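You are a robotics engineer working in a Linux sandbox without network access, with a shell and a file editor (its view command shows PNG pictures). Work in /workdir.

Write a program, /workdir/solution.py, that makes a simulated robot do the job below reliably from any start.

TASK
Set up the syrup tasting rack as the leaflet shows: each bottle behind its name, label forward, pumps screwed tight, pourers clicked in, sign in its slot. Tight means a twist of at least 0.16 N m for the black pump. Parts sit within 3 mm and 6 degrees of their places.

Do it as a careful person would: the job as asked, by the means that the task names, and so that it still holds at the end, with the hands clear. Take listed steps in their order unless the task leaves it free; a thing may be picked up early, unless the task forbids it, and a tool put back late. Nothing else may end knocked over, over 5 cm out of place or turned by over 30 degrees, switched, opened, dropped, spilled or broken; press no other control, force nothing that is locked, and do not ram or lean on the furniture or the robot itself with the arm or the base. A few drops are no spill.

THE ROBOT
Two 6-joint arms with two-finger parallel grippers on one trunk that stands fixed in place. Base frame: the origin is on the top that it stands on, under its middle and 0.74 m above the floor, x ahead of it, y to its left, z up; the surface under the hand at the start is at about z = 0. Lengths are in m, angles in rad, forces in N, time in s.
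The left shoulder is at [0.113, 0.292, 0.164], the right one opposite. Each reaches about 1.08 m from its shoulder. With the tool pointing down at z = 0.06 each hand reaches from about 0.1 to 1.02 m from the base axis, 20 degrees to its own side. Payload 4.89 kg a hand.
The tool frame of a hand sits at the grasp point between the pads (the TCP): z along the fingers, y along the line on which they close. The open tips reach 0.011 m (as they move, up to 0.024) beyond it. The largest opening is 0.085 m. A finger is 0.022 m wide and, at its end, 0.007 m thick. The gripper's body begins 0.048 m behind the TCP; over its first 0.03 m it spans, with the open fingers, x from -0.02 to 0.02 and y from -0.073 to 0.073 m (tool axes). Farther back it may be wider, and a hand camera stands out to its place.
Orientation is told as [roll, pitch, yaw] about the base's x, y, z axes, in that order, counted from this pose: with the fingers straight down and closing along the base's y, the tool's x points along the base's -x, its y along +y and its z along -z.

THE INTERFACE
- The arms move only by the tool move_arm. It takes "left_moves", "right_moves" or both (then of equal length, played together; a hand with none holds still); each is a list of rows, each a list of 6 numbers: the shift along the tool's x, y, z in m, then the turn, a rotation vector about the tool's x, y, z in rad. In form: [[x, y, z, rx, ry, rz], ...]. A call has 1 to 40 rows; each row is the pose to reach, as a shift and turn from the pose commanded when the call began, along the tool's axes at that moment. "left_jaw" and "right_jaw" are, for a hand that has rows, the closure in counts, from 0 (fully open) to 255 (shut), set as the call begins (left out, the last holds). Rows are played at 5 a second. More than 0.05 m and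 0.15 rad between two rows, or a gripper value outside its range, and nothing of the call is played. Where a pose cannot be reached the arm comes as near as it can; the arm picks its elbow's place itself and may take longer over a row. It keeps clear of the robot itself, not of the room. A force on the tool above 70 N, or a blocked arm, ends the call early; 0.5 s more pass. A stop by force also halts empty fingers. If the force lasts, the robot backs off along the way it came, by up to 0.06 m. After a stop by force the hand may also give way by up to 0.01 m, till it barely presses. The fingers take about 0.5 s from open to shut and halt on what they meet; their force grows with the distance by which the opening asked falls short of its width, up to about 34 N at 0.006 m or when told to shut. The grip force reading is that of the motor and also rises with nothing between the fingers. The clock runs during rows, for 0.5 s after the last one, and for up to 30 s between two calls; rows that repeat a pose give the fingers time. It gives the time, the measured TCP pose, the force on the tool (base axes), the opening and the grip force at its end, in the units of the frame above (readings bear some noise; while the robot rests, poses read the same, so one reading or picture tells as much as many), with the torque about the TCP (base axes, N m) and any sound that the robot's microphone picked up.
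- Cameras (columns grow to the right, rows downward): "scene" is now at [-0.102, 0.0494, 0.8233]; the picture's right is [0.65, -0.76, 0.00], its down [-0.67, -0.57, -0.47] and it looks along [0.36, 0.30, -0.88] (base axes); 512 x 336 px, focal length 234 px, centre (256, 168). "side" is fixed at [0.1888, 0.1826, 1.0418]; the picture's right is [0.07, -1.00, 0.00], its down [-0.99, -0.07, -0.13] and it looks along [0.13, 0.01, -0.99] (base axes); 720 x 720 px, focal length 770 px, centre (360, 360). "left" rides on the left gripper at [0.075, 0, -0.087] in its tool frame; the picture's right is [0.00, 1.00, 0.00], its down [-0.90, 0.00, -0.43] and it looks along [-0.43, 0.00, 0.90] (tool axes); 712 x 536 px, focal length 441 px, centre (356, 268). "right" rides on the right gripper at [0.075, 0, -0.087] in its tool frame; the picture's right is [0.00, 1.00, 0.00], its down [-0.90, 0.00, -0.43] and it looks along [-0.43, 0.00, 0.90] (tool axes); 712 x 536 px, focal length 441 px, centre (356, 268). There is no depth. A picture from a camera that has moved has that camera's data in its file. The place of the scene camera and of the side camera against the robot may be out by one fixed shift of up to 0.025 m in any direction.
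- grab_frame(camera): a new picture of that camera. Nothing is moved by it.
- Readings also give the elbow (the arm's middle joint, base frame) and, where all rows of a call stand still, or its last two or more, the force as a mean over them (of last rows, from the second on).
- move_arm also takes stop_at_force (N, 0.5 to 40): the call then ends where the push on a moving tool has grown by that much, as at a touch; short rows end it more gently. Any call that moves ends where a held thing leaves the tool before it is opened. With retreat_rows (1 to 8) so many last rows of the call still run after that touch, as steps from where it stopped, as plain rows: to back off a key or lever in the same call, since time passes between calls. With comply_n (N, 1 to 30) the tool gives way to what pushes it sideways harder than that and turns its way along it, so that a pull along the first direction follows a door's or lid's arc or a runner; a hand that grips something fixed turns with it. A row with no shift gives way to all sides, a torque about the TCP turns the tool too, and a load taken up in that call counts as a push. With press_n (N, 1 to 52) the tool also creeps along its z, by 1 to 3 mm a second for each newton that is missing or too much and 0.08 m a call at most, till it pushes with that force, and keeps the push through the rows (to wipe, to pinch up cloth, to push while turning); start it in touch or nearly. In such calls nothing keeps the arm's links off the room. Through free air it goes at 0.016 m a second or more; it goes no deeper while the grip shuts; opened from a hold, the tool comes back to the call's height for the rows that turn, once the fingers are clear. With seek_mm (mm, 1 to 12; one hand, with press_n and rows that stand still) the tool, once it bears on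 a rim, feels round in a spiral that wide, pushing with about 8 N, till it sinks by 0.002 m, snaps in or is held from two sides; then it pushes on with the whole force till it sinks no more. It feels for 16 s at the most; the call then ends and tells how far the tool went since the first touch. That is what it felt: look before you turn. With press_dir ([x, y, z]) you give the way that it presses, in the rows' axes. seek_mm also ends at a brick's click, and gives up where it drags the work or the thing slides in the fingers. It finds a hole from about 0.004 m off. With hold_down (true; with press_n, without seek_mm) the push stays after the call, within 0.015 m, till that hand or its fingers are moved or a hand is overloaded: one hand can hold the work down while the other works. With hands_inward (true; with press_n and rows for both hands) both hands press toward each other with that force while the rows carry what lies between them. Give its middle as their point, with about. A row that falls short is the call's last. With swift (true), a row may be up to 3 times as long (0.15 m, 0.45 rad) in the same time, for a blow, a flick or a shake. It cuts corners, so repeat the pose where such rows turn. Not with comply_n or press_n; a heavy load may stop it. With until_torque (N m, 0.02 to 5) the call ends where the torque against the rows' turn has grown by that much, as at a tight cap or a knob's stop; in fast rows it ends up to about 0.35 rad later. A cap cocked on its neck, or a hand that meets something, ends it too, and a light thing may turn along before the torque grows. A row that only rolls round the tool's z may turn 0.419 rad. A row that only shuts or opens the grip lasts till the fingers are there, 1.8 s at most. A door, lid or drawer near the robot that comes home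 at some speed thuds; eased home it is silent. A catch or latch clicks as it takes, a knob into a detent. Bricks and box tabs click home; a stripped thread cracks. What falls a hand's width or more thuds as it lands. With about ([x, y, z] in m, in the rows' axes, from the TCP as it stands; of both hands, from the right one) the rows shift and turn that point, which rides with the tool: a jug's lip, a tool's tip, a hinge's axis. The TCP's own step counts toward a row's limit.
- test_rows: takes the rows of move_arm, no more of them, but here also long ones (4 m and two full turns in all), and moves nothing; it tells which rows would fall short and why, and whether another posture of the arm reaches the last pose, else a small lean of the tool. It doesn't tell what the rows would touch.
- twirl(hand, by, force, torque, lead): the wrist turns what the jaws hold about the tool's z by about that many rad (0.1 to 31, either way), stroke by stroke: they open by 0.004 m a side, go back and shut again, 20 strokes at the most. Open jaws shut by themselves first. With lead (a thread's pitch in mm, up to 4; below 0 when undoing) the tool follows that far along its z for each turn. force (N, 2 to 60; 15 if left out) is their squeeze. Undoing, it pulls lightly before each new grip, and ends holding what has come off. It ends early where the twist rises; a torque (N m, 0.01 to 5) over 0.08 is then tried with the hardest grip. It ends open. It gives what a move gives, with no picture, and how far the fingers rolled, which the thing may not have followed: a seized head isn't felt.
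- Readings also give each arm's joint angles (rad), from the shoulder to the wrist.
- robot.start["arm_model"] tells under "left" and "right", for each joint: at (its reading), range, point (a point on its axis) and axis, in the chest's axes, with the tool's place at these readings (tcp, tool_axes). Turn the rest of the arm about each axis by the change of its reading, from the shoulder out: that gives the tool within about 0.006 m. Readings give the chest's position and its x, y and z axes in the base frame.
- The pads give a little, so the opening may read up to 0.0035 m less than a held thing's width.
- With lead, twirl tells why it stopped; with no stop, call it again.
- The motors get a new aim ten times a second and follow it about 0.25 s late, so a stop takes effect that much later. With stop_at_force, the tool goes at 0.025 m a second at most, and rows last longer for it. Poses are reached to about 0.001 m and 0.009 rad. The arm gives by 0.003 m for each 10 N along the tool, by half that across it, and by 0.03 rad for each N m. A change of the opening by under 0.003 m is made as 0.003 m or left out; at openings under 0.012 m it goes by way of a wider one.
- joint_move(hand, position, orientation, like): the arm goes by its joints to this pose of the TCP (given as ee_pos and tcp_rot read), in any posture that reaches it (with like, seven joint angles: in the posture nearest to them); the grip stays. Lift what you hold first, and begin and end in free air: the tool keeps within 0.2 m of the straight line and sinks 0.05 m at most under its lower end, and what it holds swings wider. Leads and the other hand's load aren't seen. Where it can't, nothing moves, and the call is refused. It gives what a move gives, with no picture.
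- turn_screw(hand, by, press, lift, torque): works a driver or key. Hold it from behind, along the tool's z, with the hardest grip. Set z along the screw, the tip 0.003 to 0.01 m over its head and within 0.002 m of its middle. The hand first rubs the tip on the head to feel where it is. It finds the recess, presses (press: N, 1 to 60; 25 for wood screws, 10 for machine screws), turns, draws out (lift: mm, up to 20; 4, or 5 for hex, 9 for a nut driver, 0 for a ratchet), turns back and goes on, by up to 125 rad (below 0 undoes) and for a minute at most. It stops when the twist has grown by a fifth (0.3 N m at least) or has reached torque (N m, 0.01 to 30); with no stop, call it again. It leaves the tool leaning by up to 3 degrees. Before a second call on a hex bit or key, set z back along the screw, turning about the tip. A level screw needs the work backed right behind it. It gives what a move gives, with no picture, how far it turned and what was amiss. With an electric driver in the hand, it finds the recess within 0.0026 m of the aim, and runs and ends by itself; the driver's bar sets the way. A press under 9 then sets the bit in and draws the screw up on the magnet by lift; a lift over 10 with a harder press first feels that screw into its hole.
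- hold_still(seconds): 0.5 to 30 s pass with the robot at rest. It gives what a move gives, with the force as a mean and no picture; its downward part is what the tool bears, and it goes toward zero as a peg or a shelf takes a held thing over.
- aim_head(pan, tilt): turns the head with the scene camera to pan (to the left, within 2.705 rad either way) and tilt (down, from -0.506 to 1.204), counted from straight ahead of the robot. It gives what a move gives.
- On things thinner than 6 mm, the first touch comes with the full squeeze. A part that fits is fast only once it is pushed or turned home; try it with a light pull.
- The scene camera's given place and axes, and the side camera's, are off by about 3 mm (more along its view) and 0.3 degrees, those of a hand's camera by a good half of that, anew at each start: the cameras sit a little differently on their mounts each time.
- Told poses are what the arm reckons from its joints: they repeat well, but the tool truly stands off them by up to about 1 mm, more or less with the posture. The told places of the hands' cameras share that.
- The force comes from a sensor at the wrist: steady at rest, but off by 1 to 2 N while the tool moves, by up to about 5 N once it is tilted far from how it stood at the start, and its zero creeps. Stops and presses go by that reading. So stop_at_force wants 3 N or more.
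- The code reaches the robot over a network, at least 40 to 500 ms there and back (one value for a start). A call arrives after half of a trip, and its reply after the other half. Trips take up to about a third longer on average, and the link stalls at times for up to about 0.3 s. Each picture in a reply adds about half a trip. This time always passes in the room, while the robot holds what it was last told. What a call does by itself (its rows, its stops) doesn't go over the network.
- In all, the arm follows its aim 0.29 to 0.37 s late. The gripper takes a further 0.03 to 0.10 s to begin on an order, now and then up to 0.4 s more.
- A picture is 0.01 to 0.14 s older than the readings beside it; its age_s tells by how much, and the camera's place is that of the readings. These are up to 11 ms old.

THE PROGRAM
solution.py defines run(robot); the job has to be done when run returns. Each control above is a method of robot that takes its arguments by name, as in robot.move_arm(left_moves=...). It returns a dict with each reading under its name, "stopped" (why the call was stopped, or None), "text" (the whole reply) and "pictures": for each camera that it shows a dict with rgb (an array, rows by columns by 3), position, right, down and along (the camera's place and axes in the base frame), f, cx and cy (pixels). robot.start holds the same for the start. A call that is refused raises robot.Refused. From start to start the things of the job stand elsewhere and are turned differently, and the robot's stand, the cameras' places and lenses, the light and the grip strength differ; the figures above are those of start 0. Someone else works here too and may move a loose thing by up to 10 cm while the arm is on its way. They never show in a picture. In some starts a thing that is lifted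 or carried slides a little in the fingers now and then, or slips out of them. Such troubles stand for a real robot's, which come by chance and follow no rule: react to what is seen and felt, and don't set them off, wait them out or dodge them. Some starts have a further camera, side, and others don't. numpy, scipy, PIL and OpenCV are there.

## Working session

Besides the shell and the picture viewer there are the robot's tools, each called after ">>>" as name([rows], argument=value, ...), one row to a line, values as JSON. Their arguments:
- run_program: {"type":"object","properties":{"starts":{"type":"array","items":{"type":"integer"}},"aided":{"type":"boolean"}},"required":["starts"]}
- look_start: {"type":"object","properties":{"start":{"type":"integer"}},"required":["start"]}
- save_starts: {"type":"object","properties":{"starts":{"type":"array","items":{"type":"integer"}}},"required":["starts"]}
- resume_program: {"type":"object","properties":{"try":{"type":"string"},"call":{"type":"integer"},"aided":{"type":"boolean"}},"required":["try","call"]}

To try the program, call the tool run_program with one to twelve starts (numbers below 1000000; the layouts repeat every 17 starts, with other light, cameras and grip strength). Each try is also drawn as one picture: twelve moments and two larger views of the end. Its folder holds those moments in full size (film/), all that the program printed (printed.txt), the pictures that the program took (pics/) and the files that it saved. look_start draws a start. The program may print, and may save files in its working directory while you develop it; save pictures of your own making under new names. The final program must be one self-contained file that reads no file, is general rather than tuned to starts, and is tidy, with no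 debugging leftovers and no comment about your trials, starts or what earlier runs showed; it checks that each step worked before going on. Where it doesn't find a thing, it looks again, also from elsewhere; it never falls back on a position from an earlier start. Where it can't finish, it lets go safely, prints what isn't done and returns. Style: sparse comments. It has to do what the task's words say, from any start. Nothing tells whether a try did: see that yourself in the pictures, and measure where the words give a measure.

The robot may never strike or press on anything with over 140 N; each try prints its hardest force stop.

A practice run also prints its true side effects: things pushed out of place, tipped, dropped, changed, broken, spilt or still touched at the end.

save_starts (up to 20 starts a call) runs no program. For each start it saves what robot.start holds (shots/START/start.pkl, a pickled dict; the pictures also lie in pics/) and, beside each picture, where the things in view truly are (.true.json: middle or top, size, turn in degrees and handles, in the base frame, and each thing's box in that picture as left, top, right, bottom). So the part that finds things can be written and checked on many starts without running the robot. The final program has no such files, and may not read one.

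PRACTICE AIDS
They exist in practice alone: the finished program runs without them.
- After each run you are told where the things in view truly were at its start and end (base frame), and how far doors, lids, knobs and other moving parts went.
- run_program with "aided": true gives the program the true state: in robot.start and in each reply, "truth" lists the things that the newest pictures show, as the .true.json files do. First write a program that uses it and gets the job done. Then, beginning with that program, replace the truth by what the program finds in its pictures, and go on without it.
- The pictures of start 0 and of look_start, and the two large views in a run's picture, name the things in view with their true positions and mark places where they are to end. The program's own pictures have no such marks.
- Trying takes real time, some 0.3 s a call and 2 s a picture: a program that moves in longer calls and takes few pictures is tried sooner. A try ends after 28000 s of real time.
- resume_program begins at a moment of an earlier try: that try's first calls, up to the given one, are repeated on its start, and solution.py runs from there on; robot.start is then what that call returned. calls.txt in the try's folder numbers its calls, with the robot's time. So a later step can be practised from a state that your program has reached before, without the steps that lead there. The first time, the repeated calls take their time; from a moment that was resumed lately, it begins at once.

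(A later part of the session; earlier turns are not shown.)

```bash
cd /workdir && cat fin/d_things.py fin/e_scene.py
```

```text
def best_fit(views, shape, starts, spread, columns, least=0.5, enough=0.62):
    """Fits from one start after another till one is good; None where none shows the shape."""
    best, best_share = None, least
    for start in starts:
        p, share, _ = fit(views, shape, start, spread, columns)
        if share > best_share:
            best, best_share = p, share
        if share > enough:
            break
    return best


# ---------------------------------------------------------------- finding things on the table

CELL = 0.0025
TABLE = np.stack(np.meshgrid(np.arange(-0.1, 0.8, CELL), np.arange(-0.4, 0.65, CELL)), -1)
LEVELS = np.arange(CELL, 0.11, 2 * CELL)
TUMBLES = [turn(z=rad(yaw)) @ turn(y=rad(tilt)) @ turn(z=rad(roll))
           for tilt in (90, 60, 30, 0) for yaw in range(0, 360, 20 if tilt else 360) for roll in range(0, 360, 45)]
FLIPS = [pose(rotation) for rotation in Rotation.create_group("O").as_matrix()]


def flat(xy, yaw, z=0.0):
    return xy, xy, z, 0, 0, yaw


def coloured(hue, tolerance, least, most=9.0):
    def test(rgb):
        hues, saturation, level = hue_saturation_level(rgb)
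        return ((abs(wrap(hues - rad(hue))) < rad(tolerance)) & (level > 0.22)
                & (saturation > least) & (saturation < most))
    return test


def darker_than(limit):
    def test(rgb):
        _, saturation, level = hue_saturation_level(rgb)
        return (level < limit) & (saturation < 0.25)
    return test


def chart(views, z, test):
    """How well the views agree, from -1 to 1, that the points at this height pass the test."""
    points = np.dstack([TABLE, np.full(TABLE.shape[:2], z)])
    votes = count = 0
    for view in views:
        rgb, free = view.sample(view.project(points))
        free &= rgb.min(-1) < 1.15
        votes, count = votes + free * (2.0 * test(rgb) - 1), count + free
    return np.float32(votes / (count + 0.7))


def within(column, margin):
    return norm(TABLE - column[:2], axis=2) < column[3] + margin


def slabs(values, size, holes, yaws, columns):
    """Yields poses where a slab with square holes (x, width) matches the chart outside the columns, best first."""
    cells = int((np.hypot(*size) / 2 + 0.017) / CELL)
    grid = CELL * np.stack(np.meshgrid(*[np.arange(-cells, cells + 1)] * 2), -1)
    scores = []
    for yaw in yaws:
        local = grid @ turn(z=yaw)[:2, :2]
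        inside, near = ((abs(local) < np.array(size) / 2 + margin).all(2) for margin in (0, 0.012))
        for x, width in holes:
            inside &= (abs(local - (x, 0)) > width / 2).any(2)
        kernel = inside / inside.sum() - (near & ~inside) / (near & ~inside).sum()
        scores.append(cv2.filter2D(values, -1, np.float32(kernel), borderType=cv2.BORDER_CONSTANT))
    score, best_yaw = np.max(scores, 0), yaws[np.argmax(scores, 0)]
    for column in columns:
        score[within(column, 0.012)] = -9
    for _ in range(4):
        cell = np.unravel_index(np.argmax(score), score.shape)
        score[within((*TABLE[cell], 0, 0), 0.02)] = -9
        yield upright(*TABLE[cell], 0, best_yaw[cell])


def boxes(views, size, test, columns, near):
    """For one blob after another that passes the test, yields the poses in which a box fills it best."""
    votes = np.stack([chart(views, z, test) for z in LEVELS], -1)
    corner, step = np.r_[TABLE[0, 0], LEVELS[0]], CELL * np.array([1, 1, 2])
    rng = np.random.default_rng(0)
    around = rng.uniform(-0.5, 0.5, (2000, 3)) * (size + 0.02)
    points = np.r_[rng.uniform(-0.5, 0.5, (60, 3)) * size, around[(abs(around) > size / 2 + 0.002).any(1)][:90]]
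    blur = max(size.min() / 3, 0.002)
    peaks = (gaussian_filter(votes, blur / step) - norm(TABLE - near, axis=2)[..., None]
             - gaussian_filter(votes, (3 * blur + 0.005) / step * (1, 1, 0.3)))
    for column in columns:
        peaks[within(column, 0.006)[..., None] & (LEVELS < column[2] + 0.015)] = -9
    for _ in range(6):
        i, j, k = np.unravel_index(np.argmax(peaks), peaks.shape)
        peaks[within((*TABLE[i, j], 0, 0.008), size.max() / 2)] = -9
        places, found = (*TABLE[i, j], LEVELS[k]) + rng.uniform(-0.4, 0.4, (600, 3)) * size.max(), []
        for p in TUMBLES:
            cells = ((places[:, None] + apply(p, points) - corner) / step).round().astype(int)[..., [1, 0, 2]]
            values = votes[tuple(np.moveaxis(np.clip(cells, 0, np.array(votes.shape) - 1), 2, 0))]
            score = values[:, :60].mean(1) - values[:, 60:].mean(1)
            found.append((score.max(), shift(*places[np.argmax(score)]) @ p))
        yield [p for _, p in sorted(found, key=lambda item: -item[0])[:40]]


def fit_tumbled(views, shape, starts, spread, columns):
    """The best fit and its share, from the starts and from the best of them laid on their other sides."""
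    results = []
    for keep in (2, 1, 0):
        results += [fit(views, shape, p, spread, columns, doubt=len(shape) / 4)[:2] for p in starts if tilt_of(p) < 2]
        results.sort(key=lambda result: -result[1] * (tilt_of(result[0]) < 2))
        starts = [p @ flip for p, share in results[:keep] for flip in FLIPS if share > 0.25]
    return results[0]


# ---------------------------------------------------------------- the things
# Each thing's frame has its front along -y. Balls (x, y, z, radius) stand for its bulk.
# Placed on the table they count as columns (x, y, top, radius).

POCKETS = (-0.180, -0.108, -0.036, 0.036, 0.108)
SLOT = 0.183
SYRUPS = {"rose": (16, 25, 0.12), "mint": (168, 25, 0.1), "mango": (75, 9, 0.2),
          "blueberry": (274, 25, 0.1), "caramel": (53, 10, 0.1, 0.34)}
SYRUPS_SIDEWAYS = {**SYRUPS, "caramel": (52, 5, 0.3)}
WOOD = (59, 8, 0.27)
THREAD_TURNS, THREAD_PITCH = 3, 0.003
ROBOT_COLUMNS = np.array([(0, 0, 1.0, 0.03), (0.06, 0.42, 0.23, 0.06), (0.13, 0.535, 0.65, 0.06)])


def row_of_balls(half, top, radius):
    return [(x, 0, top - radius, radius) for x in np.linspace(-half, half, int(2 * half / radius) + 2)]


def placed_columns(p, balls):
    balls = np.array(balls, float)
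    return np.c_[apply(p, balls[:, :3]) + balls[:, 3:] * (0, 0, 1), balls[:, 3]]


@dataclass(frozen=True, eq=False)
class Holder:
    size: tuple
    level: float        # height at which its wood is looked for
    places: tuple
    hole: float
    shape: np.ndarray
    balls: list


RACK = Holder((0.44, 0.08), 0.04, POCKETS, 0.052, np.vstack(
    [prism(rectangle(0.44, 0.08), 0.02, 0.04, WARM, 0.006, ends=(0, 1)),
     patch(rectangle(0.066, 0.005) + (SLOT, 0), 0.038, COOL, 0.006)]
    + [patch(rectangle(0.0515, 0.0515) + (x, 0), 0.038, COOL, 0.006) for x in POCKETS]),
    row_of_balls(0.18, 0.04, 0.042))
STAND = Holder((0.194, 0.04), 0.103, (-0.068, 0.0, 0.068), 0.03,
               prism(rectangle(0.194, 0.04, 0.004), 0.098, 0.103, WARM, 0.005),
               row_of_balls(0.075, 0.103, 0.024) + row_of_balls(0.075, 0.012, 0.037))
BLOCK = Holder((0.12, 0.044), 0.025, (-0.033, 0.033), 0.024,
               prism(rectangle(0.12, 0.044, 0.004), 0.0, 0.025, WARM, 0.004), row_of_balls(0.04, 0.025, 0.024))
REST = Holder((0.08, 0.045), 0.015, (0.0,), 0.0, np.vstack(
    [prism(rectangle(0.08, 0.05), 0.0, 0.006, WARM, 0.004, ends=(1, 0)),
     prism(rectangle(0.08, 0.027), 0.012, 0.026, WARM, 0.004, ends=(0, 1))]), row_of_balls(0.02, 0.026, 0.022))
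HOLDERS = (RACK, STAND, BLOCK, REST)

PAGE = turn(x=rad(59.5))
LEAFLET_PRINT = moved(PAGE, np.vstack([
    patch(rectangle(0.137, 0.025) + (0.1275, 0.0695), 0, DARK, 0.005),
    patch(np.array([(-0.093, 0.07), (-0.093, 0.059), (0.036, 0.041), (0.044, 0.05), (0.044, 0.06)]), 0, DARK, 0.005)]))
LEAFLET_BALLS = [(*apply(PAGE, (x, y, -0.015)), 0.018)
                 for x in np.linspace(-0.197, 0.197, 15) for y in np.linspace(0.02, 0.295, 7)]


@dataclass(frozen=True, eq=False)
class Grip:
    tool: np.ndarray    # in the part's frame
    opening: float


def from_above(z, opening, yaws, lean=0.0):
    return [Grip(upright(0, 0, z, rad(yaw)) @ turn(y=lean) @ DOWN, opening) for yaw in yaws]


def from_all_round(z, opening, step, slants, back=0.012, spin=0.0):
    return [Grip(upright(0, 0, z, rad(yaw)) @ turn(y=rad(sign * slant)) @ upright(0, 0, back, spin) @ DOWN, opening)
            for yaw in range(0, 360, step) for slant in slants for sign in (1, -1)]


@dataclass(frozen=True, eq=False)
class Kind:
    grips: list         # the ordinary grips, best first
    slanted: list       # grips for a part that has fallen or stands far off
    width: float
    holder: Holder
    rest: float         # height of its origin where it is supplied
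    seat: float         # height of its origin where it bears in the rack
    mouth: float        # height of the opening that it enters
    depth: float        # the lift that frees it
    touch: float        # the push that tells that it bears
    slack: float        # how much higher than reckoned it may bear
    play: tuple         # how it may slide in the fingers, in the tool's axes
    aside: tuple        # the tool's shift that opens the view on it above its seat
    box: tuple          # size of its most telling piece
    middle: float       # height of that piece
    shape: np.ndarray   # edges that show where it stands
    more: np.ndarray    # further edges that show where it lies
    balls: list
    tip: tuple = ()     # further edges that show while it hangs in the fingers
    sliding: list = ()  # grips that only serve to move it along the table; with no opening, the fingertips push


FRONT = shift(y=-0.025) @ turn(x=np.pi / 2)
BOTTLE = Kind(
    grips=from_above(0.118, 0.05, (90, 75, 105, 60, 120)),
    slanted=(from_all_round(0.106, 0.05, 15, range(10, 50, 5))
             + [grip for z, slants in ((0.052, (45, 60, 75, 90)), (0.035, (105, 120, 135)))
                for opening, step in ((0.085, 45), (0.066, 90)) for grip in from_all_round(z, opening, step, slants)]),
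    sliding=(from_all_round(0.106, 0.04, 15, (45, 60, 75, 90, 105), 0.016)
             + from_all_round(0.132, 0.0, 15, (90, 110), 0.026, np.pi / 2)),
    width=0.024, holder=None, rest=0.0, seat=0.01, mouth=0.04, depth=0.03, touch=9, slack=0.016,
    play=(0.002, 0.0007, 0.004, 0.004, 0.03, 0.05), aside=(0, 0), box=(0.045, 0.045, 0.064), middle=0.037,
    shape=moved(FRONT, np.vstack([patch(rectangle(0.041, 0.0385) + (0, 0.0513), 0, PALE, 0.002),
                                  patch(rectangle(0.041, 0.0076) + (0, 0.059), 0, DARK, 0.002)])),
    more=np.vstack([prism(rectangle(0.05, 0.05, 0.007), 0.0, 0.075, GLASS, 0.005, ends=(1, 0)),
                    rod((0, 0, 0.094), (0, 0, 0.112), 0.024, GLASS, ends=(0, 1))]),
    balls=[(0, 0, 0.025, 0.031), (0, 0, 0.054, 0.031), (0, 0, 0.099, 0.013)])
PUMP = Kind(
    grips=from_above(0.026, 0.055, (-90, -110, -70, 90, 70, 110)),
    slanted=from_all_round(0.008, 0.055, 5, (30, 45, 90), 0.016),
    width=0.034, holder=STAND, rest=0.103, seat=0.1142, mouth=0.122, depth=0.088, touch=5, slack=0.005,
    play=(0.003, 0.0007, 0.005, 0.004, 0.06, 0.1), aside=(-0.025, 0), box=(0.032, 0.032, 0.04), middle=0.018,
    shape=np.vstack([prism(circle(0.034), 0.0, 0.0195, DARK), prism(circle(0.021), 0.039, 0.041, DARK, ends=(0, 1)),
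                     rod((0, -0.015, 0.0346), (0, -0.042, 0.0346), 0.0066, DARK, 0.0015)]),
    more=np.vstack([rod((0, 0, 0.03), (0, 0, 0.039), 0.021, DARK),
                    rod((0, 0, -0.08), (0, 0, -0.03), 0.005, PALE, 0.005)]),
    balls=[(0, 0, 0.005, 0.017), (0, 0, 0.031, 0.011), (0, -0.025, 0.036, 0.006), (0, -0.042, 0.036, 0.006),
           (0, 0, -0.04, 0.004), (0, 0, -0.08, 0.004)],
    tip=(rod((0, 0, -0.08), (0, 0, -0.042), 0.005, DARK, ends=(1, 0)),))
POURER = Kind(
    grips=from_above(0.025, 0.044, (-90, -110, -70, -130, -50, -150, -30, -170, -10, 170, 10)),
    slanted=from_all_round(0.0055, 0.044, 5, (30, 45, 90), 0.018),
    width=0.028, holder=BLOCK, rest=0.025, seat=0.123, mouth=0.122, depth=0.018, touch=5, slack=0.005,
    play=(0.0015, 0.0007, 0.002, 0.004, 0.02, 0.15), aside=(0, 0), box=(0.018, 0.018, 0.018), middle=-0.009,
    shape=np.vstack([prism(circle(0.0282), 0.0, 0.011, STEEL),
                     rod((0, 0, 0.028), (0, -0.0047, 0.04), 0.007, STEEL, 0.001),
                     rod((0, -0.0047, 0.04), (0, -0.0134, 0.055), 0.0057, STEEL, 0.001),
                     rod((0, -0.0134, 0.055), (0, -0.014, 0.056), 0.005, STEEL, ends=(0, 1))]),
    more=rod((0, 0, -0.018), (0, 0, -0.001), 0.0185, DARK, ends=(1, 0)),
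    balls=[(0, 0, 0.002, 0.014), (0, -0.008, 0.047, 0.011), (0, 0, -0.009, 0.01)])
CARD_CORNERS = tuple(edge((x, -0.001, z), (x, 0.001, z), *faces, DARK, 0.0002) for x, z, faces in (
    (0.032, 0.11, ((0, 0, 1), (1, 0, 0))), (-0.032, 0.11, ((-1, 0, 0), (0, 0, 1))),
    (0.032, 0.0, ((1, 0, 0), (0, 0, -1))), (-0.032, 0.0, ((0, 0, -1), (-1, 0, 0)))))
SIGN = Kind(
    grips=from_above(0.106, 0.03, (0, 180)) + from_above(0.106, 0.03, (180,), lean=0.35),
    slanted=from_all_round(0.09, 0.03, 180, (15, 30, 45), 0.01),
    width=0.004, holder=REST, rest=0.006, seat=0.01, mouth=0.04, depth=0.038, touch=5, slack=0.013,
    play=(0.001, 0.0005, 0.0007, 0.004, 0.02, 0.005), aside=(0, 0.012), box=(0.064, 0.004, 0.11), middle=0.055,
    shape=np.vstack([prism(rectangle(0.064, 0.004), 0.0, 0.11, DARK, 0.006), *CARD_CORNERS[:2]]),
    more=np.vstack([moved(turn(z=yaw) @ turn(x=np.pi / 2), patch(rectangle(width, 0.007) + (0, z), 0.002, PALE))
                    for yaw in (0, np.pi) for width, z in ((0.022, 0.0935), (0.024, 0.0785), (0.046, 0.0635))]),
    balls=row_of_balls(0.029, 0.11, 0.004) + [(x, 0, z, 0.004) for x in (-0.029, 0.029) for z in (0.004, 0.04, 0.075)],
    tip=CARD_CORNERS[2:])
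STEPS = (BOTTLE, PUMP, POURER, SIGN)


@dataclass(eq=False)
class Part:
    name: str
    kind: Kind
    along: float                # its place along the rack
    pose: np.ndarray = None
    last_seen: np.ndarray = None
    views: tuple = ()           # pictures of it where it now stands
    turned: float = 0.0         # how far it is screwed on
    sounds: list = field(default_factory=list)
    failed_grips: list = field(default_factory=list)
    tries: int = 0
    done: bool = False

    @property
    def balls(self):
        return self.kind.balls

    @property
    def clicked(self):
        return self.sounds[-1:] == ["snap"]

    @property
    def standing(self):
        return self.pose is not None and tilt_of(self.pose) < 0.14

    @property
    def cue(self):
        return tint(rad(SYRUPS[self.name][0]))

    @property
    def syrup(self):
        return patch(rectangle(0.0453, 0.0453, 0.0042), 0.0687, self.cue, 0.002)

    @property
    def shape(self):
        return np.vstack([self.syrup, self.kind.shape]) if self.kind is BOTTLE else self.kind.shape

    @property
    def whole(self):
        if self.kind is BOTTLE:
            syrup = prism(rectangle(0.0453, 0.0453, 0.0042), 0.005, 0.0687, self.cue, 0.005)
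            return np.vstack([syrup, BOTTLE.shape[::2], BOTTLE.more])
        return np.vstack([self.kind.shape, self.kind.more])

    @property
    def hanging(self):
        return np.vstack([self.shape, *self.kind.tip])


def label_contrast(view, bottle, columns):
    """How much paler than its band the bottle's front is, and how many pixels the band covers."""
    x, z = np.meshgrid(np.linspace(-0.018, 0.018, 19), np.arange(0.040, 0.0765, 0.001))
    points = apply(bottle @ FRONT, np.dstack([x, z, 0 * x]))
    pixels = view.project(points)
    rgb, free = view.sample(pixels)
    behind = apply(inv(bottle @ FRONT), view.camera[:3, 3])[2] < 0
    if behind or not free.all() or view.hidden(points[8:30:7, ::6].reshape(-1, 3), columns).any():
        return 0.0, 0.0
    rows, band = np.convolve(rgb.min(2).mean(1), np.ones(5) / 5, "valid"), np.arange(12, 23)
    area = cv2.contourArea(np.float32(pixels[[15, 15, 23, 23], [0, -1, -1, 0]]))
    return (np.minimum(rows[band - 8], rows[band + 7]) - rows[band]).max(), area


# ---------------------------------------------------------------- what is known of the table

MOUNT_SPREAD = (0.002, 0.002, 0.003, 0.004, 0.004, 0.004)
PUT_OFF_AFTER, MOST_TRIES = 8, 13


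def closest(views, place, count):
    return sorted(views, key=lambda view: apart(view.camera, place))[:count]


class Scene:
    def __init__(self):
        self.mount, self.calibrated = np.eye(4), False
        self.holders, self.leaflet = {}, None
        pockets = list(zip(SYRUPS, POCKETS))
        self.parts = ([Part(name, BOTTLE, x) for name, x in pockets]
                      + [Part(f"{name} pump", PUMP, x) for name, x in pockets[::2]]
                      + [Part(f"{name} pourer", POURER, x) for name, x in pockets[1::2]]
                      + [Part("sign", SIGN, SLOT)])

    def seat(self, part):
        return self.holders[RACK] @ shift(part.along, 0, part.kind.seat - THREAD_PITCH * part.turned / (2 * np.pi))

    def seated(self, part):
        if not part.standing:
            return False
        error = as_row(inv(self.seat(part)) @ part.pose)
        return norm(error[:3]) < 0.014 and (part.kind in (PUMP, POURER) or abs(error[5]) < 0.4)

    def next_part(self):
        """The first in the leaflet's order of the parts that can be placed now."""
        def ready(part):
            return part.kind is BOTTLE or all(bottle.done for bottle in self.parts[:5] if bottle.along == part.along)

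        def rank(part):
            far = part.kind is BOTTLE and part.pose is not None and distance(part.pose)
            return part.tries >= PUT_OFF_AFTER, STEPS.index(part.kind), not part.standing, part.tries, far
        return min((part for part in self.parts if not part.done and part.tries < MOST_TRIES and ready(part)),
                   key=rank, default=None)

    def clutter(self, without):
        things = list(self.holders.items()) + [(part, part.pose) for part in self.parts]
        return [placed_columns(p, thing.balls) for thing, p in things if thing is not without and p is not None]

    def columns(self, without=None):
        leaflet = [] if self.leaflet is None else [placed_columns(self.leaflet, LEAFLET_BALLS)]
        return np.vstack([ROBOT_COLUMNS] + leaflet + self.clutter(without))

    def like(self, part):
        return [other.pose for other in self.parts if other.kind is part.kind and other.pose is not None]

    def move_holder(self, holder, p):
        if holder is RACK and RACK in self.holders:
            for part in filter(self.seated, self.parts):
                part.pose = p @ inv(self.holders[RACK]) @ part.pose
        self.holders[holder] = p

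    def find_holder(self, views, holder, taken):
        known = [self.holders[holder]] if holder in self.holders else []
        p = best_fit(views, holder.shape, known, flat(0.002, 0.01), self.columns(holder), least=0.6)
        if p is None:
            yaws = np.arange(0, 2 * np.pi if holder is RACK else np.pi, 0.02 / max(holder.size[0], 0.2))
            starts = slabs(chart(views, holder.level, coloured(*WOOD)), holder.size,
                           [(x, holder.hole) for x in holder.places], yaws, taken)
            p = best_fit(views, holder.shape, chain(starts, known), flat(0.003, 0.008 / holder.size[0]), (), 0.33, 0.55)
        if p is not None and holder is RACK and not self.calibrated:
            p, _, self.mount = fit(views, holder.shape, p, flat(0.001, 0.003), mount_spread=MOUNT_SPREAD)
            self.calibrated = True
        return p

    def find_leaflet(self, views):
        """The middle of the leaflet's foot, sought behind the rack."""
        known = [] if self.leaflet is None else [self.leaflet]
        starts = [self.holders[RACK] @ upright(x, y, 0, yaw) for yaw in (0, 0.17, -0.17, 0.34)
                  for y in (0.36, 0.32, 0.4) for x in np.arange(-0.3, 0.03, 0.04)]
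        return best_fit(views, LEAFLET_PRINT, known + starts, flat(0.014, 0.06), (), least=0.66, enough=0.79)

    def find_standing(self, views, part):
        kind, columns = part.kind, self.columns(part)
        places = [self.seat(part)] if part.tries else []
        if kind is BOTTLE:
            p = best_fit(views, part.syrup, places, flat(0.002, 0.02), columns, least=0.45)
            if p is None:
                values = chart(views, 0.069, coloured(*SYRUPS[part.name]))
                starts = slabs(values, (0.045, 0.045), (), rad(np.arange(0, 90, 10)), columns)
                p = best_fit(views, part.syrup, starts, flat(0.006, 0.25), columns, 0.46 if part.tries else 0.35, 0.5)
            return None if p is None else self.label_forward(part, p, views)
        if kind.holder in self.holders:
            holder = self.holders[kind.holder]
            if kind is SIGN and np.cos(yaw_of(holder) - yaw_of(self.holders[RACK])) < 0:
                holder = holder @ turn(z=np.pi)
            places += [p for p in (holder @ shift(x, 0, kind.rest) for x in kind.holder.places)
                       if all(apart(p, other) > 0.02 for other in self.like(part))]
        found = (self.find_at(closest(views, place, 4), part, place) for place in places)
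        return next((p for p in found if p is not None), None)

    def find_at(self, views, part, place):
        """The part standing near this place, however it is turned."""
        racked, columns = apart(place, self.seat(part)) < 0.01, self.columns(part)
        if part.kind is SIGN:
            start = at_height(place, SIGN.seat if racked else SIGN.rest)
            if len(views) == 1:     # seen edge-on
                return best_fit(views, part.shape, [start], (0.0005, 0.003, 0, 0, 0, 0.03), columns, least=0.3)
            starts = [start @ shift(x) for x in (0, -0.015, 0.015, -0.03, 0.03)]
            return best_fit(views, part.shape, starts, flat(0.003, 0.03), columns, least=0.42)
        starts = [place @ turn(z=rad(yaw)) for yaw in (0, 180, 90, 270, 30, 60, 120, 150, 210, 240, 300, 330)]
        least = 0.4 if part.kind is POURER and not racked else 0.47
        return best_fit(views, part.shape, starts, flat(0.0015, 0.15, 0.003 * racked), columns, least)

    def find_beside(self, view, bottle):
        """The bottle where it was thought to be or a little beside that."""
        starts = [bottle.pose] + [shift(*place) @ bottle.pose for place in circle(0.026)[::4]]
        fits = [fit([view], shape, start, flat(0.003, 0.05), self.columns(bottle))[:2]
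                for shape in (bottle.syrup, bottle.shape) for start in starts]
        p, share = max(fits, key=lambda result: result[1] - 4 * apart(result[0], bottle.pose))
        bottle.views += (view,)
        return self.label_forward(bottle, p, bottle.views) if share > 0.33 else None

    def find_fallen(self, views, part):
        """The part anywhere on the table and in any attitude."""
        kind, centre = part.kind, shift(z=part.kind.middle)
        shape, columns = moved(inv(centre), part.whole), self.columns(part)
        test = coloured(*SYRUPS_SIDEWAYS[part.name]) if kind is BOTTLE else darker_than(0.55 if kind is SIGN else 0.42)
        near = (self.holders[RACK] if part.last_seen is None else part.last_seen)[:2, 3]
        spread = np.r_[np.full(3, max(kind.box) / 10), np.full(3, 0.25)]
        best, best_share = None, 0.36
        for starts in boxes(views, np.array(kind.box), test, self.columns(REST if kind is SIGN else None), near):
            p, share = fit_tumbled(closest(views, starts[0], 7), shape, starts, spread, columns)
            p = p @ inv(centre)
            sunk = apply(p, part.whole[:, :3])[:, 2].min() < -0.015
            if share > best_share and not sunk and all(apart(p, other) > 0.015 for other in self.like(part)):
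                best, best_share = p, share
            if best_share > (0.52 if kind is SIGN else 0.44):
                break
        return best

    def label_forward(self, part, p, views):
        """The bottle's pose with its front on the face most likely to bear the label."""
        def evidence(face):
            seen = [label_contrast(view, face, self.columns(part)) for view in views]
            return sum(min(area, 400) * (np.clip(contrast, 0, 0.2) - 0.07) for contrast, area in seen if area > 60)
        return max((p @ turn(z=k * np.pi / 2) for k in range(4)), key=evidence)

    def update(self, views, anywhere=False):
        """Finds the holders and the loose parts anew; returns the parts that it misses."""
        taken, loose = ROBOT_COLUMNS, [part for part in self.parts if not part.done]
        for part in loose:
            part.last_seen, part.pose = part.last_seen if part.pose is None else part.pose, None
            part.views = tuple(views)
        for holder in HOLDERS:
            p = self.find_holder(views, holder, taken)
            if p is not None:
                self.move_holder(holder, p)
                taken = np.vstack([taken, placed_columns(p, holder.balls)])
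            elif holder is RACK:
                return loose
        self.leaflet = self.find_leaflet(views)
        for find in (self.find_standing, self.find_fallen)[:1 + anywhere]:
            for part in loose:
                if part.pose is None and part.tries < MOST_TRIES:
                    part.pose = find(views, part)
        return [part for part in loose if part.pose is None and part.tries < MOST_TRIES]

    def recheck(self, part, view):
        """Refits the part in a new picture; returns whether it is as it was thought to be."""
        before, columns = part.pose, self.columns(part)
        if not part.standing:
            p = best_fit([view], part.whole, [before], (0.002,) * 3 + (0.04,) * 3, columns, least=0.28)
        elif part.kind is BOTTLE:
            p = self.find_beside(view, part)
        elif part.kind is POURER and not self.seated(part):
            p = best_fit([view], part.shape, [before], flat(0.002, 0.05), columns, least=0.2)
        else:
            p = self.find_at([view], part, before)
        if p is None:
            raise Trouble("it is not where it was")
        part.pose, change = p, as_row(inv(before) @ p)
        return norm(change[:3]) < 0.004 and norm(change[3:]) < 0.1
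```

```bash
cd /workdir && cat fin/f_plan.py fin/g_job.py
```

```text
# ---------------------------------------------------------------- choosing grips

MOST_LEAN = rad(56)


def hand_points(opening):
    """Points on the outside of the fingers, the gripper and its camera, in the tool frame."""
    finger = opening / 2 + 0.012
    slices = [(0.011, finger - 0.004, 0.022), (0.011, finger, 0.0), (0.015, finger + 0.008, -0.022),
              (0.02, finger / 2 + 0.04, -0.036), (0.02, 0.073, -0.048)]
    slices += [np.add(a, b) / 2 for a, b in zip(slices, slices[1:])]
    points = [(i * x, j * y, z) for x, y, z in slices for i in (-1, 0, 1) for j in (-1, 1)]
    points += [(i * 0.02, y, -0.048) for i in (-1, 1) for y in np.linspace(-0.06, 0.06, 9)]
    points += [(0.042 * np.cos(a), 0.042 * np.sin(a), -0.074) for a in np.arange(16) * np.pi / 8]
    points += [(x, y, -0.072) for x in (0.055, 0.075, 0.097) for y in (-0.024, -0.008, 0.008, 0.024)]
    return np.array(points)


def arm_points(tool):
    """Points along the middle of the wrist and of the forearm."""
    forearm = [(0, -y, 0) for y in (0, 0.07, 0.15)] + [(0, -OFFSET, -z) for z in np.linspace(0.05, FORE, 7)]
    return np.vstack([apply(tool, [(0, 0, -z) for z in (0.11, 0.16, 0.21, 0.26)]),
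                      apply(forearm_end(joints_for(tool)), forearm)])


def gap(points, columns):
    points = np.asarray(points)[:, None]
    beside = norm(points[..., :2] - columns[:, :2], axis=2) - columns[:, 3]
    above = points[..., 2] - columns[:, 2]
    return np.where(np.minimum(beside, above) > 0, np.hypot(beside, above), np.maximum(beside, above)).min()


def room_round(part, p, columns):
    """The distance along the table from each of the part's balls to other things."""
    return np.array([gap([(x, y, 0)], columns) - radius for x, y, _, radius in placed_columns(p, part.balls)])


def lean_of(tool):
    return tilt_of(tool @ DOWN)


class Planner:
    def __init__(self, scene):
        """Notes spots among the supplied things, where there is sure to be table."""
        self.scene = scene
        places = [part.pose for part in scene.parts if part.pose is not None] + [scene.holders[RACK]]
        places += [scene.seat(part) for part in scene.parts[:5:4]]
        self.spots = [(a + b)[:2, 3] / 2 for a, b in combinations_with_replacement(places, 2)]

    def choose_grip(self, part, places):
        """The first of its ordinary grips that the arm can make at all these places with room to spare."""
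        columns = self.scene.columns(part)

        def merit(grip):
            if not all(workable(shift(z=0.02 * (part.kind is BOTTLE and p is part.pose)) @ p @ grip.tool)
                       for p in places):
                return -1.0
            room = min(gap(apply(p @ grip.tool, hand_points(grip.opening)),
                           columns[norm(columns[:, :2] - p[:2, 3], axis=1) > 0.005]) for p in places)
            return min(room, 0.008) - 0.0005 * part.kind.grips.index(grip)
        grip = max(part.kind.grips, key=merit)
        return grip if merit(grip) > -1 else None

    def merit(self, p, grip, columns):
        """How good a slanted grip is on a part in this pose; minus infinity where it cannot be made."""
        tool = p @ grip.tool
        way = [drawn_back(tool, most) for most in (0, 0.04, 0.11)]
        if not all(workable(near) for near in (*way, shift(z=0.05) @ tool)):
            return -np.inf
        hand = np.vstack([apply(near, hand_points(grip.opening)) for near in way])
        arm = np.vstack([arm_points(near) for near in way])
        room = min(gap(hand, columns), gap(arm, columns) - 0.048)
        if room < -0.003 or hand[:, 2].min() < 0.0015 or arm[:, 2].min() < 0.08:
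            return -np.inf
        return min(room, 0.015) - 0.01 * lean_of(tool)

    def on_free_spots(self, part, attitude, columns):
        """Poses of the part in this attitude on the roomiest spots of the table."""
        spots = sorted((spot for spot in self.spots if norm(spot - BASE[:2]) < 0.82),
                       key=lambda spot: -gap([(*spot, 0)], columns))[:20]
        p = pose(attitude[:3, :3]) @ shift(z=-part.kind.middle)
        p = shift(z=-apply(p, part.whole[:, :3])[:, 2].min()) @ p
        poses = [upright(*spot, 0, rad(yaw)) @ p for spot in spots for yaw in range(0, 360, 30)]
        return [p for p in poses if room_round(part, p, columns).min() > 0.008]

    def standing_goals(self, part, columns):
        if part.kind is BOTTLE:
            return self.on_free_spots(part, np.eye(4), columns)
        if part.kind is SIGN and REST in self.scene.holders:
            return [self.scene.holders[REST] @ upright(0, 0, SIGN.rest, yaw) for yaw in (0, np.pi)]
        return [self.scene.seat(part) @ turn(z=rad(yaw)) for yaw in range(0, 360, 180 if part.kind is SIGN else 15)]

    def best_grips(self, part, p, grips, columns):
        """The best few that can be made, with their merit; it counts for them that the camera is on the upper side."""
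        rated = [(self.merit(p, grip, columns) + 0.01 * (p @ grip.tool)[2, 0] - 0.005 * part.failed_grips.count(grip),
                  grip) for grip in grips if lean_of(p @ grip.tool) < MOST_LEAN]
        return sorted((pick for pick in rated if pick[0] > -np.inf), key=lambda pick: -pick[0])[:8]

    def carries(self, part, grips, goals, columns):
        return [(first + self.merit(goal, grip, columns) + worth, grip, goal)
                for first, grip in self.best_grips(part, part.pose, grips, columns) for worth, goal in goals]

    def slides(self, part, later_grips, columns):
        """Plans that slide a lying part straight into the open. A push serves only along its axis, foot first."""
        least = np.minimum(room_round(part, part.pose, columns), 0) - 0.003
        heading = np.arctan2(*-part.pose[1::-1, 2])
        picks = self.best_grips(part, part.pose, [grip for grip in part.kind.sliding if grip.opening], columns)
        pushes = self.best_grips(part, part.pose, [grip for grip in part.kind.sliding if not grip.opening], columns)
        for angle, count in product(range(-180, 180, 15), (2, 4, 6)):
            step = apply(turn(z=heading + rad(angle)), (0.02, 0, 0))
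            way = [shift(*k * step) @ part.pose for k in range(count + 1)]
            if (norm(self.spots - way[-1][:2, 3], axis=1).min() < 0.08
                    and all((room_round(part, p, columns) > least).all() for p in way)):
                for then, _ in self.best_grips(part, way[-1], later_grips, columns)[:1]:
                    for first, grip in picks + pushes * (abs(angle) < 20):
                        yield first + min(self.merit(p, grip, columns) for p in way) + then - 0.02, grip, way[-1]

    def plan(self, part):
        """A grip on the part, and the pose to set it in first where no ordinary grip takes it to its seat."""
        grip = self.choose_grip(part, [part.pose, self.scene.seat(part)]) if part.standing else None
        if grip:
            return grip, None
        columns, middle = self.scene.columns(part), part.pose @ shift(z=part.kind.middle)
        grips = [grip for grip in part.kind.slanted if apart(part.pose @ grip.tool, middle) < 0.055]
        raising = [grip for grip in grips if lean_of(grip.tool) < MOST_LEAN]
        options = self.carries(part, raising, [(0.06, goal) for goal in self.standing_goals(part, columns)], columns)
        if part.kind is not SIGN and not any(merit > 0.06 for merit, _, _ in options):
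            lying = [(then, goal) for goal in self.on_free_spots(part, part.pose, columns)
                     for then, _ in self.best_grips(part, goal, raising, columns)[:1]]
            options += self.carries(part, grips, lying, columns)
        if part.kind is BOTTLE and not part.standing and not any(merit > 0.02 for merit, _, _ in options):
            options += self.slides(part, grips, columns)
        merit, grip, goal = max(options, key=lambda option: option[0], default=(-np.inf, None, None))
        if merit == -np.inf:
            raise Trouble("the hand cannot get at it")
        return grip, goal


# ---------------------------------------------------------------- the job

TABLE_CENTRE = np.array([0.33, 0.19])
CAMERA_IN_TOOL = shift(0.075, 0, -0.087)
NUDGES = ((0, 0), (0, 0), (0.0013, 0), (-0.0013, 0), (0, 0.002), (0, -0.002), (0.0026, 0), (-0.0026, 0))
TIGHT = 0.3


class Job:
    def __init__(self, robot):
        self.robot, self.scene, self.planner = robot, Scene(), None
        self.arm = Arm(robot, "right", park_left(robot, robot.aim_head(pan=-0.6, tilt=1.0)))
        self.searches = 0
        self.held = self.grip = None
        self.hold = None        # the tool's pose in the held part's frame, as last seen
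        self.source = None      # where the held part last stood

    # ------------------------------------------------------------ looking

    def look(self):
        self.arm.settle()
        picture = self.robot.grab_frame(camera="right")["pictures"]["right"]
        return View(picture, self.arm.pose(), float(self.arm.read("opening")), self.scene.mount)

    def look_round(self, centre, radius, phase):
        views = []
        for angle in 0.4 - (np.arange(7) + phase) * 2 * np.pi / 7:
            tool = upright(*centre, 0.45, angle) @ shift(x=-radius) @ turn(y=0.24) @ DOWN @ inv(CAMERA_IN_TOOL)
            if (distance(tool) < 0.98 and workable(eased(tool))
                    and gap(apply(tool, hand_points(FULL_OPENING)), ROBOT_COLUMNS) > 0.07):
                self.arm.travel(tool, 0.3, opening=FULL_OPENING)
                views.append(self.look())
        return views

    def survey(self):
        """Looks at the table from a ring of places, and from a new one toward a part that it then misses."""
        views = self.look_round(TABLE_CENTRE, 0.16, 0.0)
        missing = self.scene.update(views)
        if missing:
            self.searches += 1
            seen = missing[0].last_seen
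            centre = TABLE_CENTRE if seen is None else (TABLE_CENTRE + seen[:2, 3]) / 2
            views += self.look_round(centre, (0.11, 0.2, 0.25)[self.searches % 3], 0.38 * self.searches % 1)
            self.scene.update(views, anywhere=True)
        if RACK not in self.scene.holders:
            raise Trouble("the rack is not to be seen")
        self.planner = self.planner or Planner(self.scene)

    def check_rack(self, view):
        scene = self.scene
        p = best_fit([view], RACK.shape, [scene.holders[RACK]], flat(0.0015, 0.004), scene.columns(RACK), least=0.28)
        if p is None:
            raise Trouble("the rack is not where it was")
        scene.move_holder(RACK, p)

    def check_hold(self, view):
        """Sees how the held part has slid in the fingers."""
        part, gripped = self.held, self.grip.tool
        shape = moved(inv(gripped), part.hanging if self.grip in part.kind.grips else part.whole)
        slides = () if part.kind is SIGN else (0, -0.012, 0.012)
        starts = [view.tool @ inv(self.hold) @ gripped] + [view.tool @ shift(z=slide) for slide in slides]
        tool = best_fit([view], shape, starts, part.kind.play, (), least=0.3, enough=1.0)
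        if tool is None:
            raise Trouble("it is not seen in the fingers")
        part.pose = tool @ inv(gripped)
        self.hold = inv(part.pose) @ view.tool

    # ------------------------------------------------------------ taking

    def take(self, part):
        """Picks the part up; returns the pose to set it in first, if the grip is not one for its seat."""
        arm, scene = self.arm, self.scene
        for _ in range(8):
            grip, goal = self.planner.plan(part)
            self.grip = grip
            arm.travel(drawn_back(part.pose @ grip.tool), CROSS_Z, opening=grip.opening)
            if scene.recheck(part, self.look()):
                arm.approach(part.pose @ grip.tool)
                if goal is not None or scene.recheck(part, self.look()):
                    self.close_on(part, grip)
                    if grip not in part.kind.sliding:
                        arm.lift(part.kind.depth + 0.01, step=0.012)
                    return goal
                arm.line(drawn_back(arm.aim))
        raise Trouble("it keeps moving")

    def close_on(self, part, grip):
        self.arm.line(part.pose @ grip.tool)
        self.held, self.grip, self.hold, self.source = part, grip, grip.tool, part.pose
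        if grip.opening and self.arm.jaws(0.0) < part.kind.width - 0.003:
            raise Trouble("the fingers did not close on it")

    def release(self):
        if self.held:
            self.arm.jaws(self.grip.opening)
        self.held = None
        self.arm.line(drawn_back(self.arm.aim))

    # ------------------------------------------------------------ setting down

    def carry_height(self):
        hang = max(norm(ball[:3] - self.hold[:3, 3]) + ball[3] for ball in self.held.balls)
        return np.vstack(self.scene.clutter(self.held))[:, 2].max() + hang + 0.02

    def lower(self, goal, pivot=None):
        """Lowers the held part till it bears; returns whether it does so at the goal."""
        arm, kind = self.arm, self.held.kind
        arm.line(shift(z=kind.depth + 0.006) @ goal @ self.hold, pivot)
        bears = arm.line(shift(z=-0.012) @ goal @ self.hold, pivot, step=0.006, stop_at_force=kind.touch)
        self.held.pose = arm.pose() @ inv(self.hold)
        down = bears and self.held.pose[2, 3] - goal[2, 3] < kind.slack
        if down:
            self.source = self.held.pose
        return down

    def put(self, goal):
        """Sets the held part down by feel; returns whether it bears at the goal."""
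        self.arm.travel(shift(z=self.held.kind.depth + 0.015) @ goal @ self.hold, self.carry_height())
        return any(self.lower(shift(*nudge) @ goal) for nudge in NUDGES[1:])

    def relay(self, part, goal):
        if part.kind is not BOTTLE:
            self.check_hold(self.look())
        if self.grip in part.kind.sliding:
            self.arm.line(goal @ self.hold, step=0.01, stop_at_force=12)
            self.source = part.pose = self.arm.pose() @ inv(self.hold)
        elif not self.put(goal):
            raise Trouble("it cannot be set down")
        self.release()

    def insert(self, part):
        arm, scene, kind = self.arm, self.scene, part.kind
        height = self.carry_height()
        for nudge in NUDGES:
            seat = scene.seat(part)
            arm.travel(shift(z=kind.depth + 0.015) @ seat @ self.hold @ shift(*kind.aside), height,
                       at_height(seat, kind.mouth))
            view = self.look()
            self.check_hold(view)
            if kind is BOTTLE and label_contrast(view, part.pose, ())[0] < 0.07:
                raise Trouble("its label is not on the side that was expected")
            self.check_rack(view)
            goal, height = scene.seat(part) @ shift(*nudge), 0.0
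            if self.lower(goal, at_height(goal, kind.mouth)):
                return
            if kind is SIGN:    # it is seen edge-on, so only the rim tells how far it has slid down
                self.hold = inv(at_height(part.pose, kind.mouth - 0.001)) @ arm.pose()
            arm.lift(0.005)
        raise Trouble("it does not go in")

    # ------------------------------------------------------------ making fast

    def hover(self, part, places):
        grip = self.planner.choose_grip(part, places)
        if grip is None:
            raise Trouble("its place is out of reach")
        tool = at_height(places[0] @ grip.tool, HOVER_Z)
        self.arm.travel(tool, CROSS_Z if apart(self.arm.aim, tool) > 0.02 else HOVER_Z, opening=grip.opening)
        return grip

    def inspect(self, part):
        """Looks at a part in the rack; returns its error of pose."""
        self.hover(part, [self.scene.seat(part)])
        view = self.look()
        self.check_rack(view)
        self.scene.recheck(part, view)
        return as_row(inv(self.scene.seat(part)) @ part.pose)

    def regrip(self, part):
        """Takes hold of a part on its bottle; returns by how much it is turned from the front."""
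        error = self.inspect(part)
        grip = self.hover(part, [part.pose, self.scene.seat(part)])
        self.arm.approach(part.pose @ grip.tool)
        self.close_on(part, grip)
        return error[5]

    def align(self, part):
        """Turns a part that lies on its bottle's neck to the front, and ends holding it."""
        arm, clear = self.arm, 0.006 * (part.kind is PUMP)
        for _ in range(4):
            error = self.regrip(part)
            if abs(error) < rad(2.3):
                return
            part.pose = part.pose @ turn(z=-error)
            arm.lift(clear)
            arm.line(shift(z=clear) @ part.pose @ self.hold)
            arm.lift(-2 * clear, step=0.004, stop_at_force=4)
            self.release()
        raise Trouble("it cannot be turned to the front")

    def screw(self, part):
        """Turns the held pump down in half turns, then feels that it is tight."""
        arm, full = self.arm, 2 * np.pi * THREAD_TURNS
        end = np.clip(arm.joints()[5] + np.pi / 2, np.pi - 2.95, 2.95)
        while part.turned < full - 0.3:
            roll, start = arm.joints()[5], arm.aim
            by = min(end - roll, full - part.turned + 0.3)
            count = int(by / (0.2 if by > full - part.turned - 0.5 else 0.4)) + 1
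            stopped = arm.play([start @ turn(z=by * k / count) for k in range(1, count + 1)],
                               press_n=4, until_torque=0.12)
            part.turned += arm.joints()[5] - roll
            if stopped or part.turned >= full - 0.3:
                break
            z = self.scene.seat(part)[2, 3] + self.hold[2, 3]
            tool = upright(*part.pose[:2, 3], z, yaw_of(arm.aim @ DOWN)) @ DOWN
            arm.play([arm.aim] * 3 + [eased(shift(z=up) @ tool) for up in (0.021, 0.042)], self.grip.opening)
            arm.line(shift(z=0.042) @ tool @ turn(z=-np.pi))
            arm.approach(tool @ turn(z=-np.pi))
            arm.jaws(0.0)
        for _ in range(20):
            arm.line(arm.aim @ turn(z=0.035))
            twist = abs(arm.read("torque")[2])
            if twist > 0.4:
                break
        arm.line(arm.aim @ turn(z=-0.05))
        self.release()
        part.pose = self.scene.seat(part)
        if twist < TIGHT:
            raise Trouble("it does not come tight")

    def click_in(self, part):
        """Pushes the held pourer home, with the fingertips if the grip slips."""
        arm = self.arm
        for _ in range(6):
            if not part.clicked:
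                arm.lift(-0.002)
        self.release()
        if not part.clicked:
            self.inspect(part)
            grip = self.hover(part, [part.pose])
            arm.jaws(0.014)
            arm.line(shift(z=0.008) @ part.pose @ grip.tool, step=0.004, stop_at_force=25)
            arm.rise(HOVER_Z)
        if not part.clicked:
            raise Trouble("it does not click in")

    def finish(self, part):
        if part.kind is POURER:
            if not self.held:
                self.align(part)
            self.click_in(part)
        elif self.held:
            self.release()
        if part.kind is PUMP:
            (self.regrip if part.turned else self.align)(part)
            self.screw(part)
        error = self.inspect(part)
        lean = 0.002 * (part.kind is SIGN)      # its top, which is what shows, has more play than its middle
        if norm(error[:2]) > 0.003 + lean or abs(error[5]) > rad(4.5):
            raise Trouble("it is not in its place")
        part.done = True

    # ------------------------------------------------------------ the whole

    def let_go(self):
        """Puts back what the fingers have lifted, opens them and draws the hand away."""
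        arm, part = self.arm, self.held
        arm.settle()
        holding = part and 0.002 < arm.read("opening") < self.grip.opening - 0.004
        if holding and norm((arm.aim - self.source @ self.hold)[:3, 3]) > 0.014:
            try:
                self.put(self.source)
            except Trouble as trouble:
                print(f"Putting back {part.name}: {trouble}")
        self.release()
        arm.rise(CROSS_Z)

    def do(self, part):
        part.tries += 1
        self.arm.sounds = part.sounds
        if part.pose is None:
            raise Trouble("it is not to be seen")
        if not self.scene.seated(part):
            goal = self.take(part)
            if goal is not None:
                return self.relay(part, goal)
            self.insert(part)
        self.finish(part)

    def work(self):
        part = None
        for _ in range(60):
            try:
                if part is None or not part.done:
                    self.let_go()
                    self.survey()
                part = self.scene.next_part()
                if part is None:
                    break
                self.do(part)
            except Trouble as trouble:
                print(f"{part.name if part else 'Survey'}: {trouble}")
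                if part:
                    part.failed_grips.append(self.grip)
        self.let_go()
        self.arm.travel(upright(*TABLE_CENTRE, 0.33, yaw_of(self.arm.aim @ DOWN)) @ DOWN, 0.3)


def run(robot):
    job = Job(robot)
    try:
        job.work()
    except Trouble as trouble:
        print(f"Stopped: {trouble}")
    undone = [part.name for part in job.scene.parts if not part.done]
    print("Not done: " + ", ".join(undone) if undone else "The rack is set up.")
```

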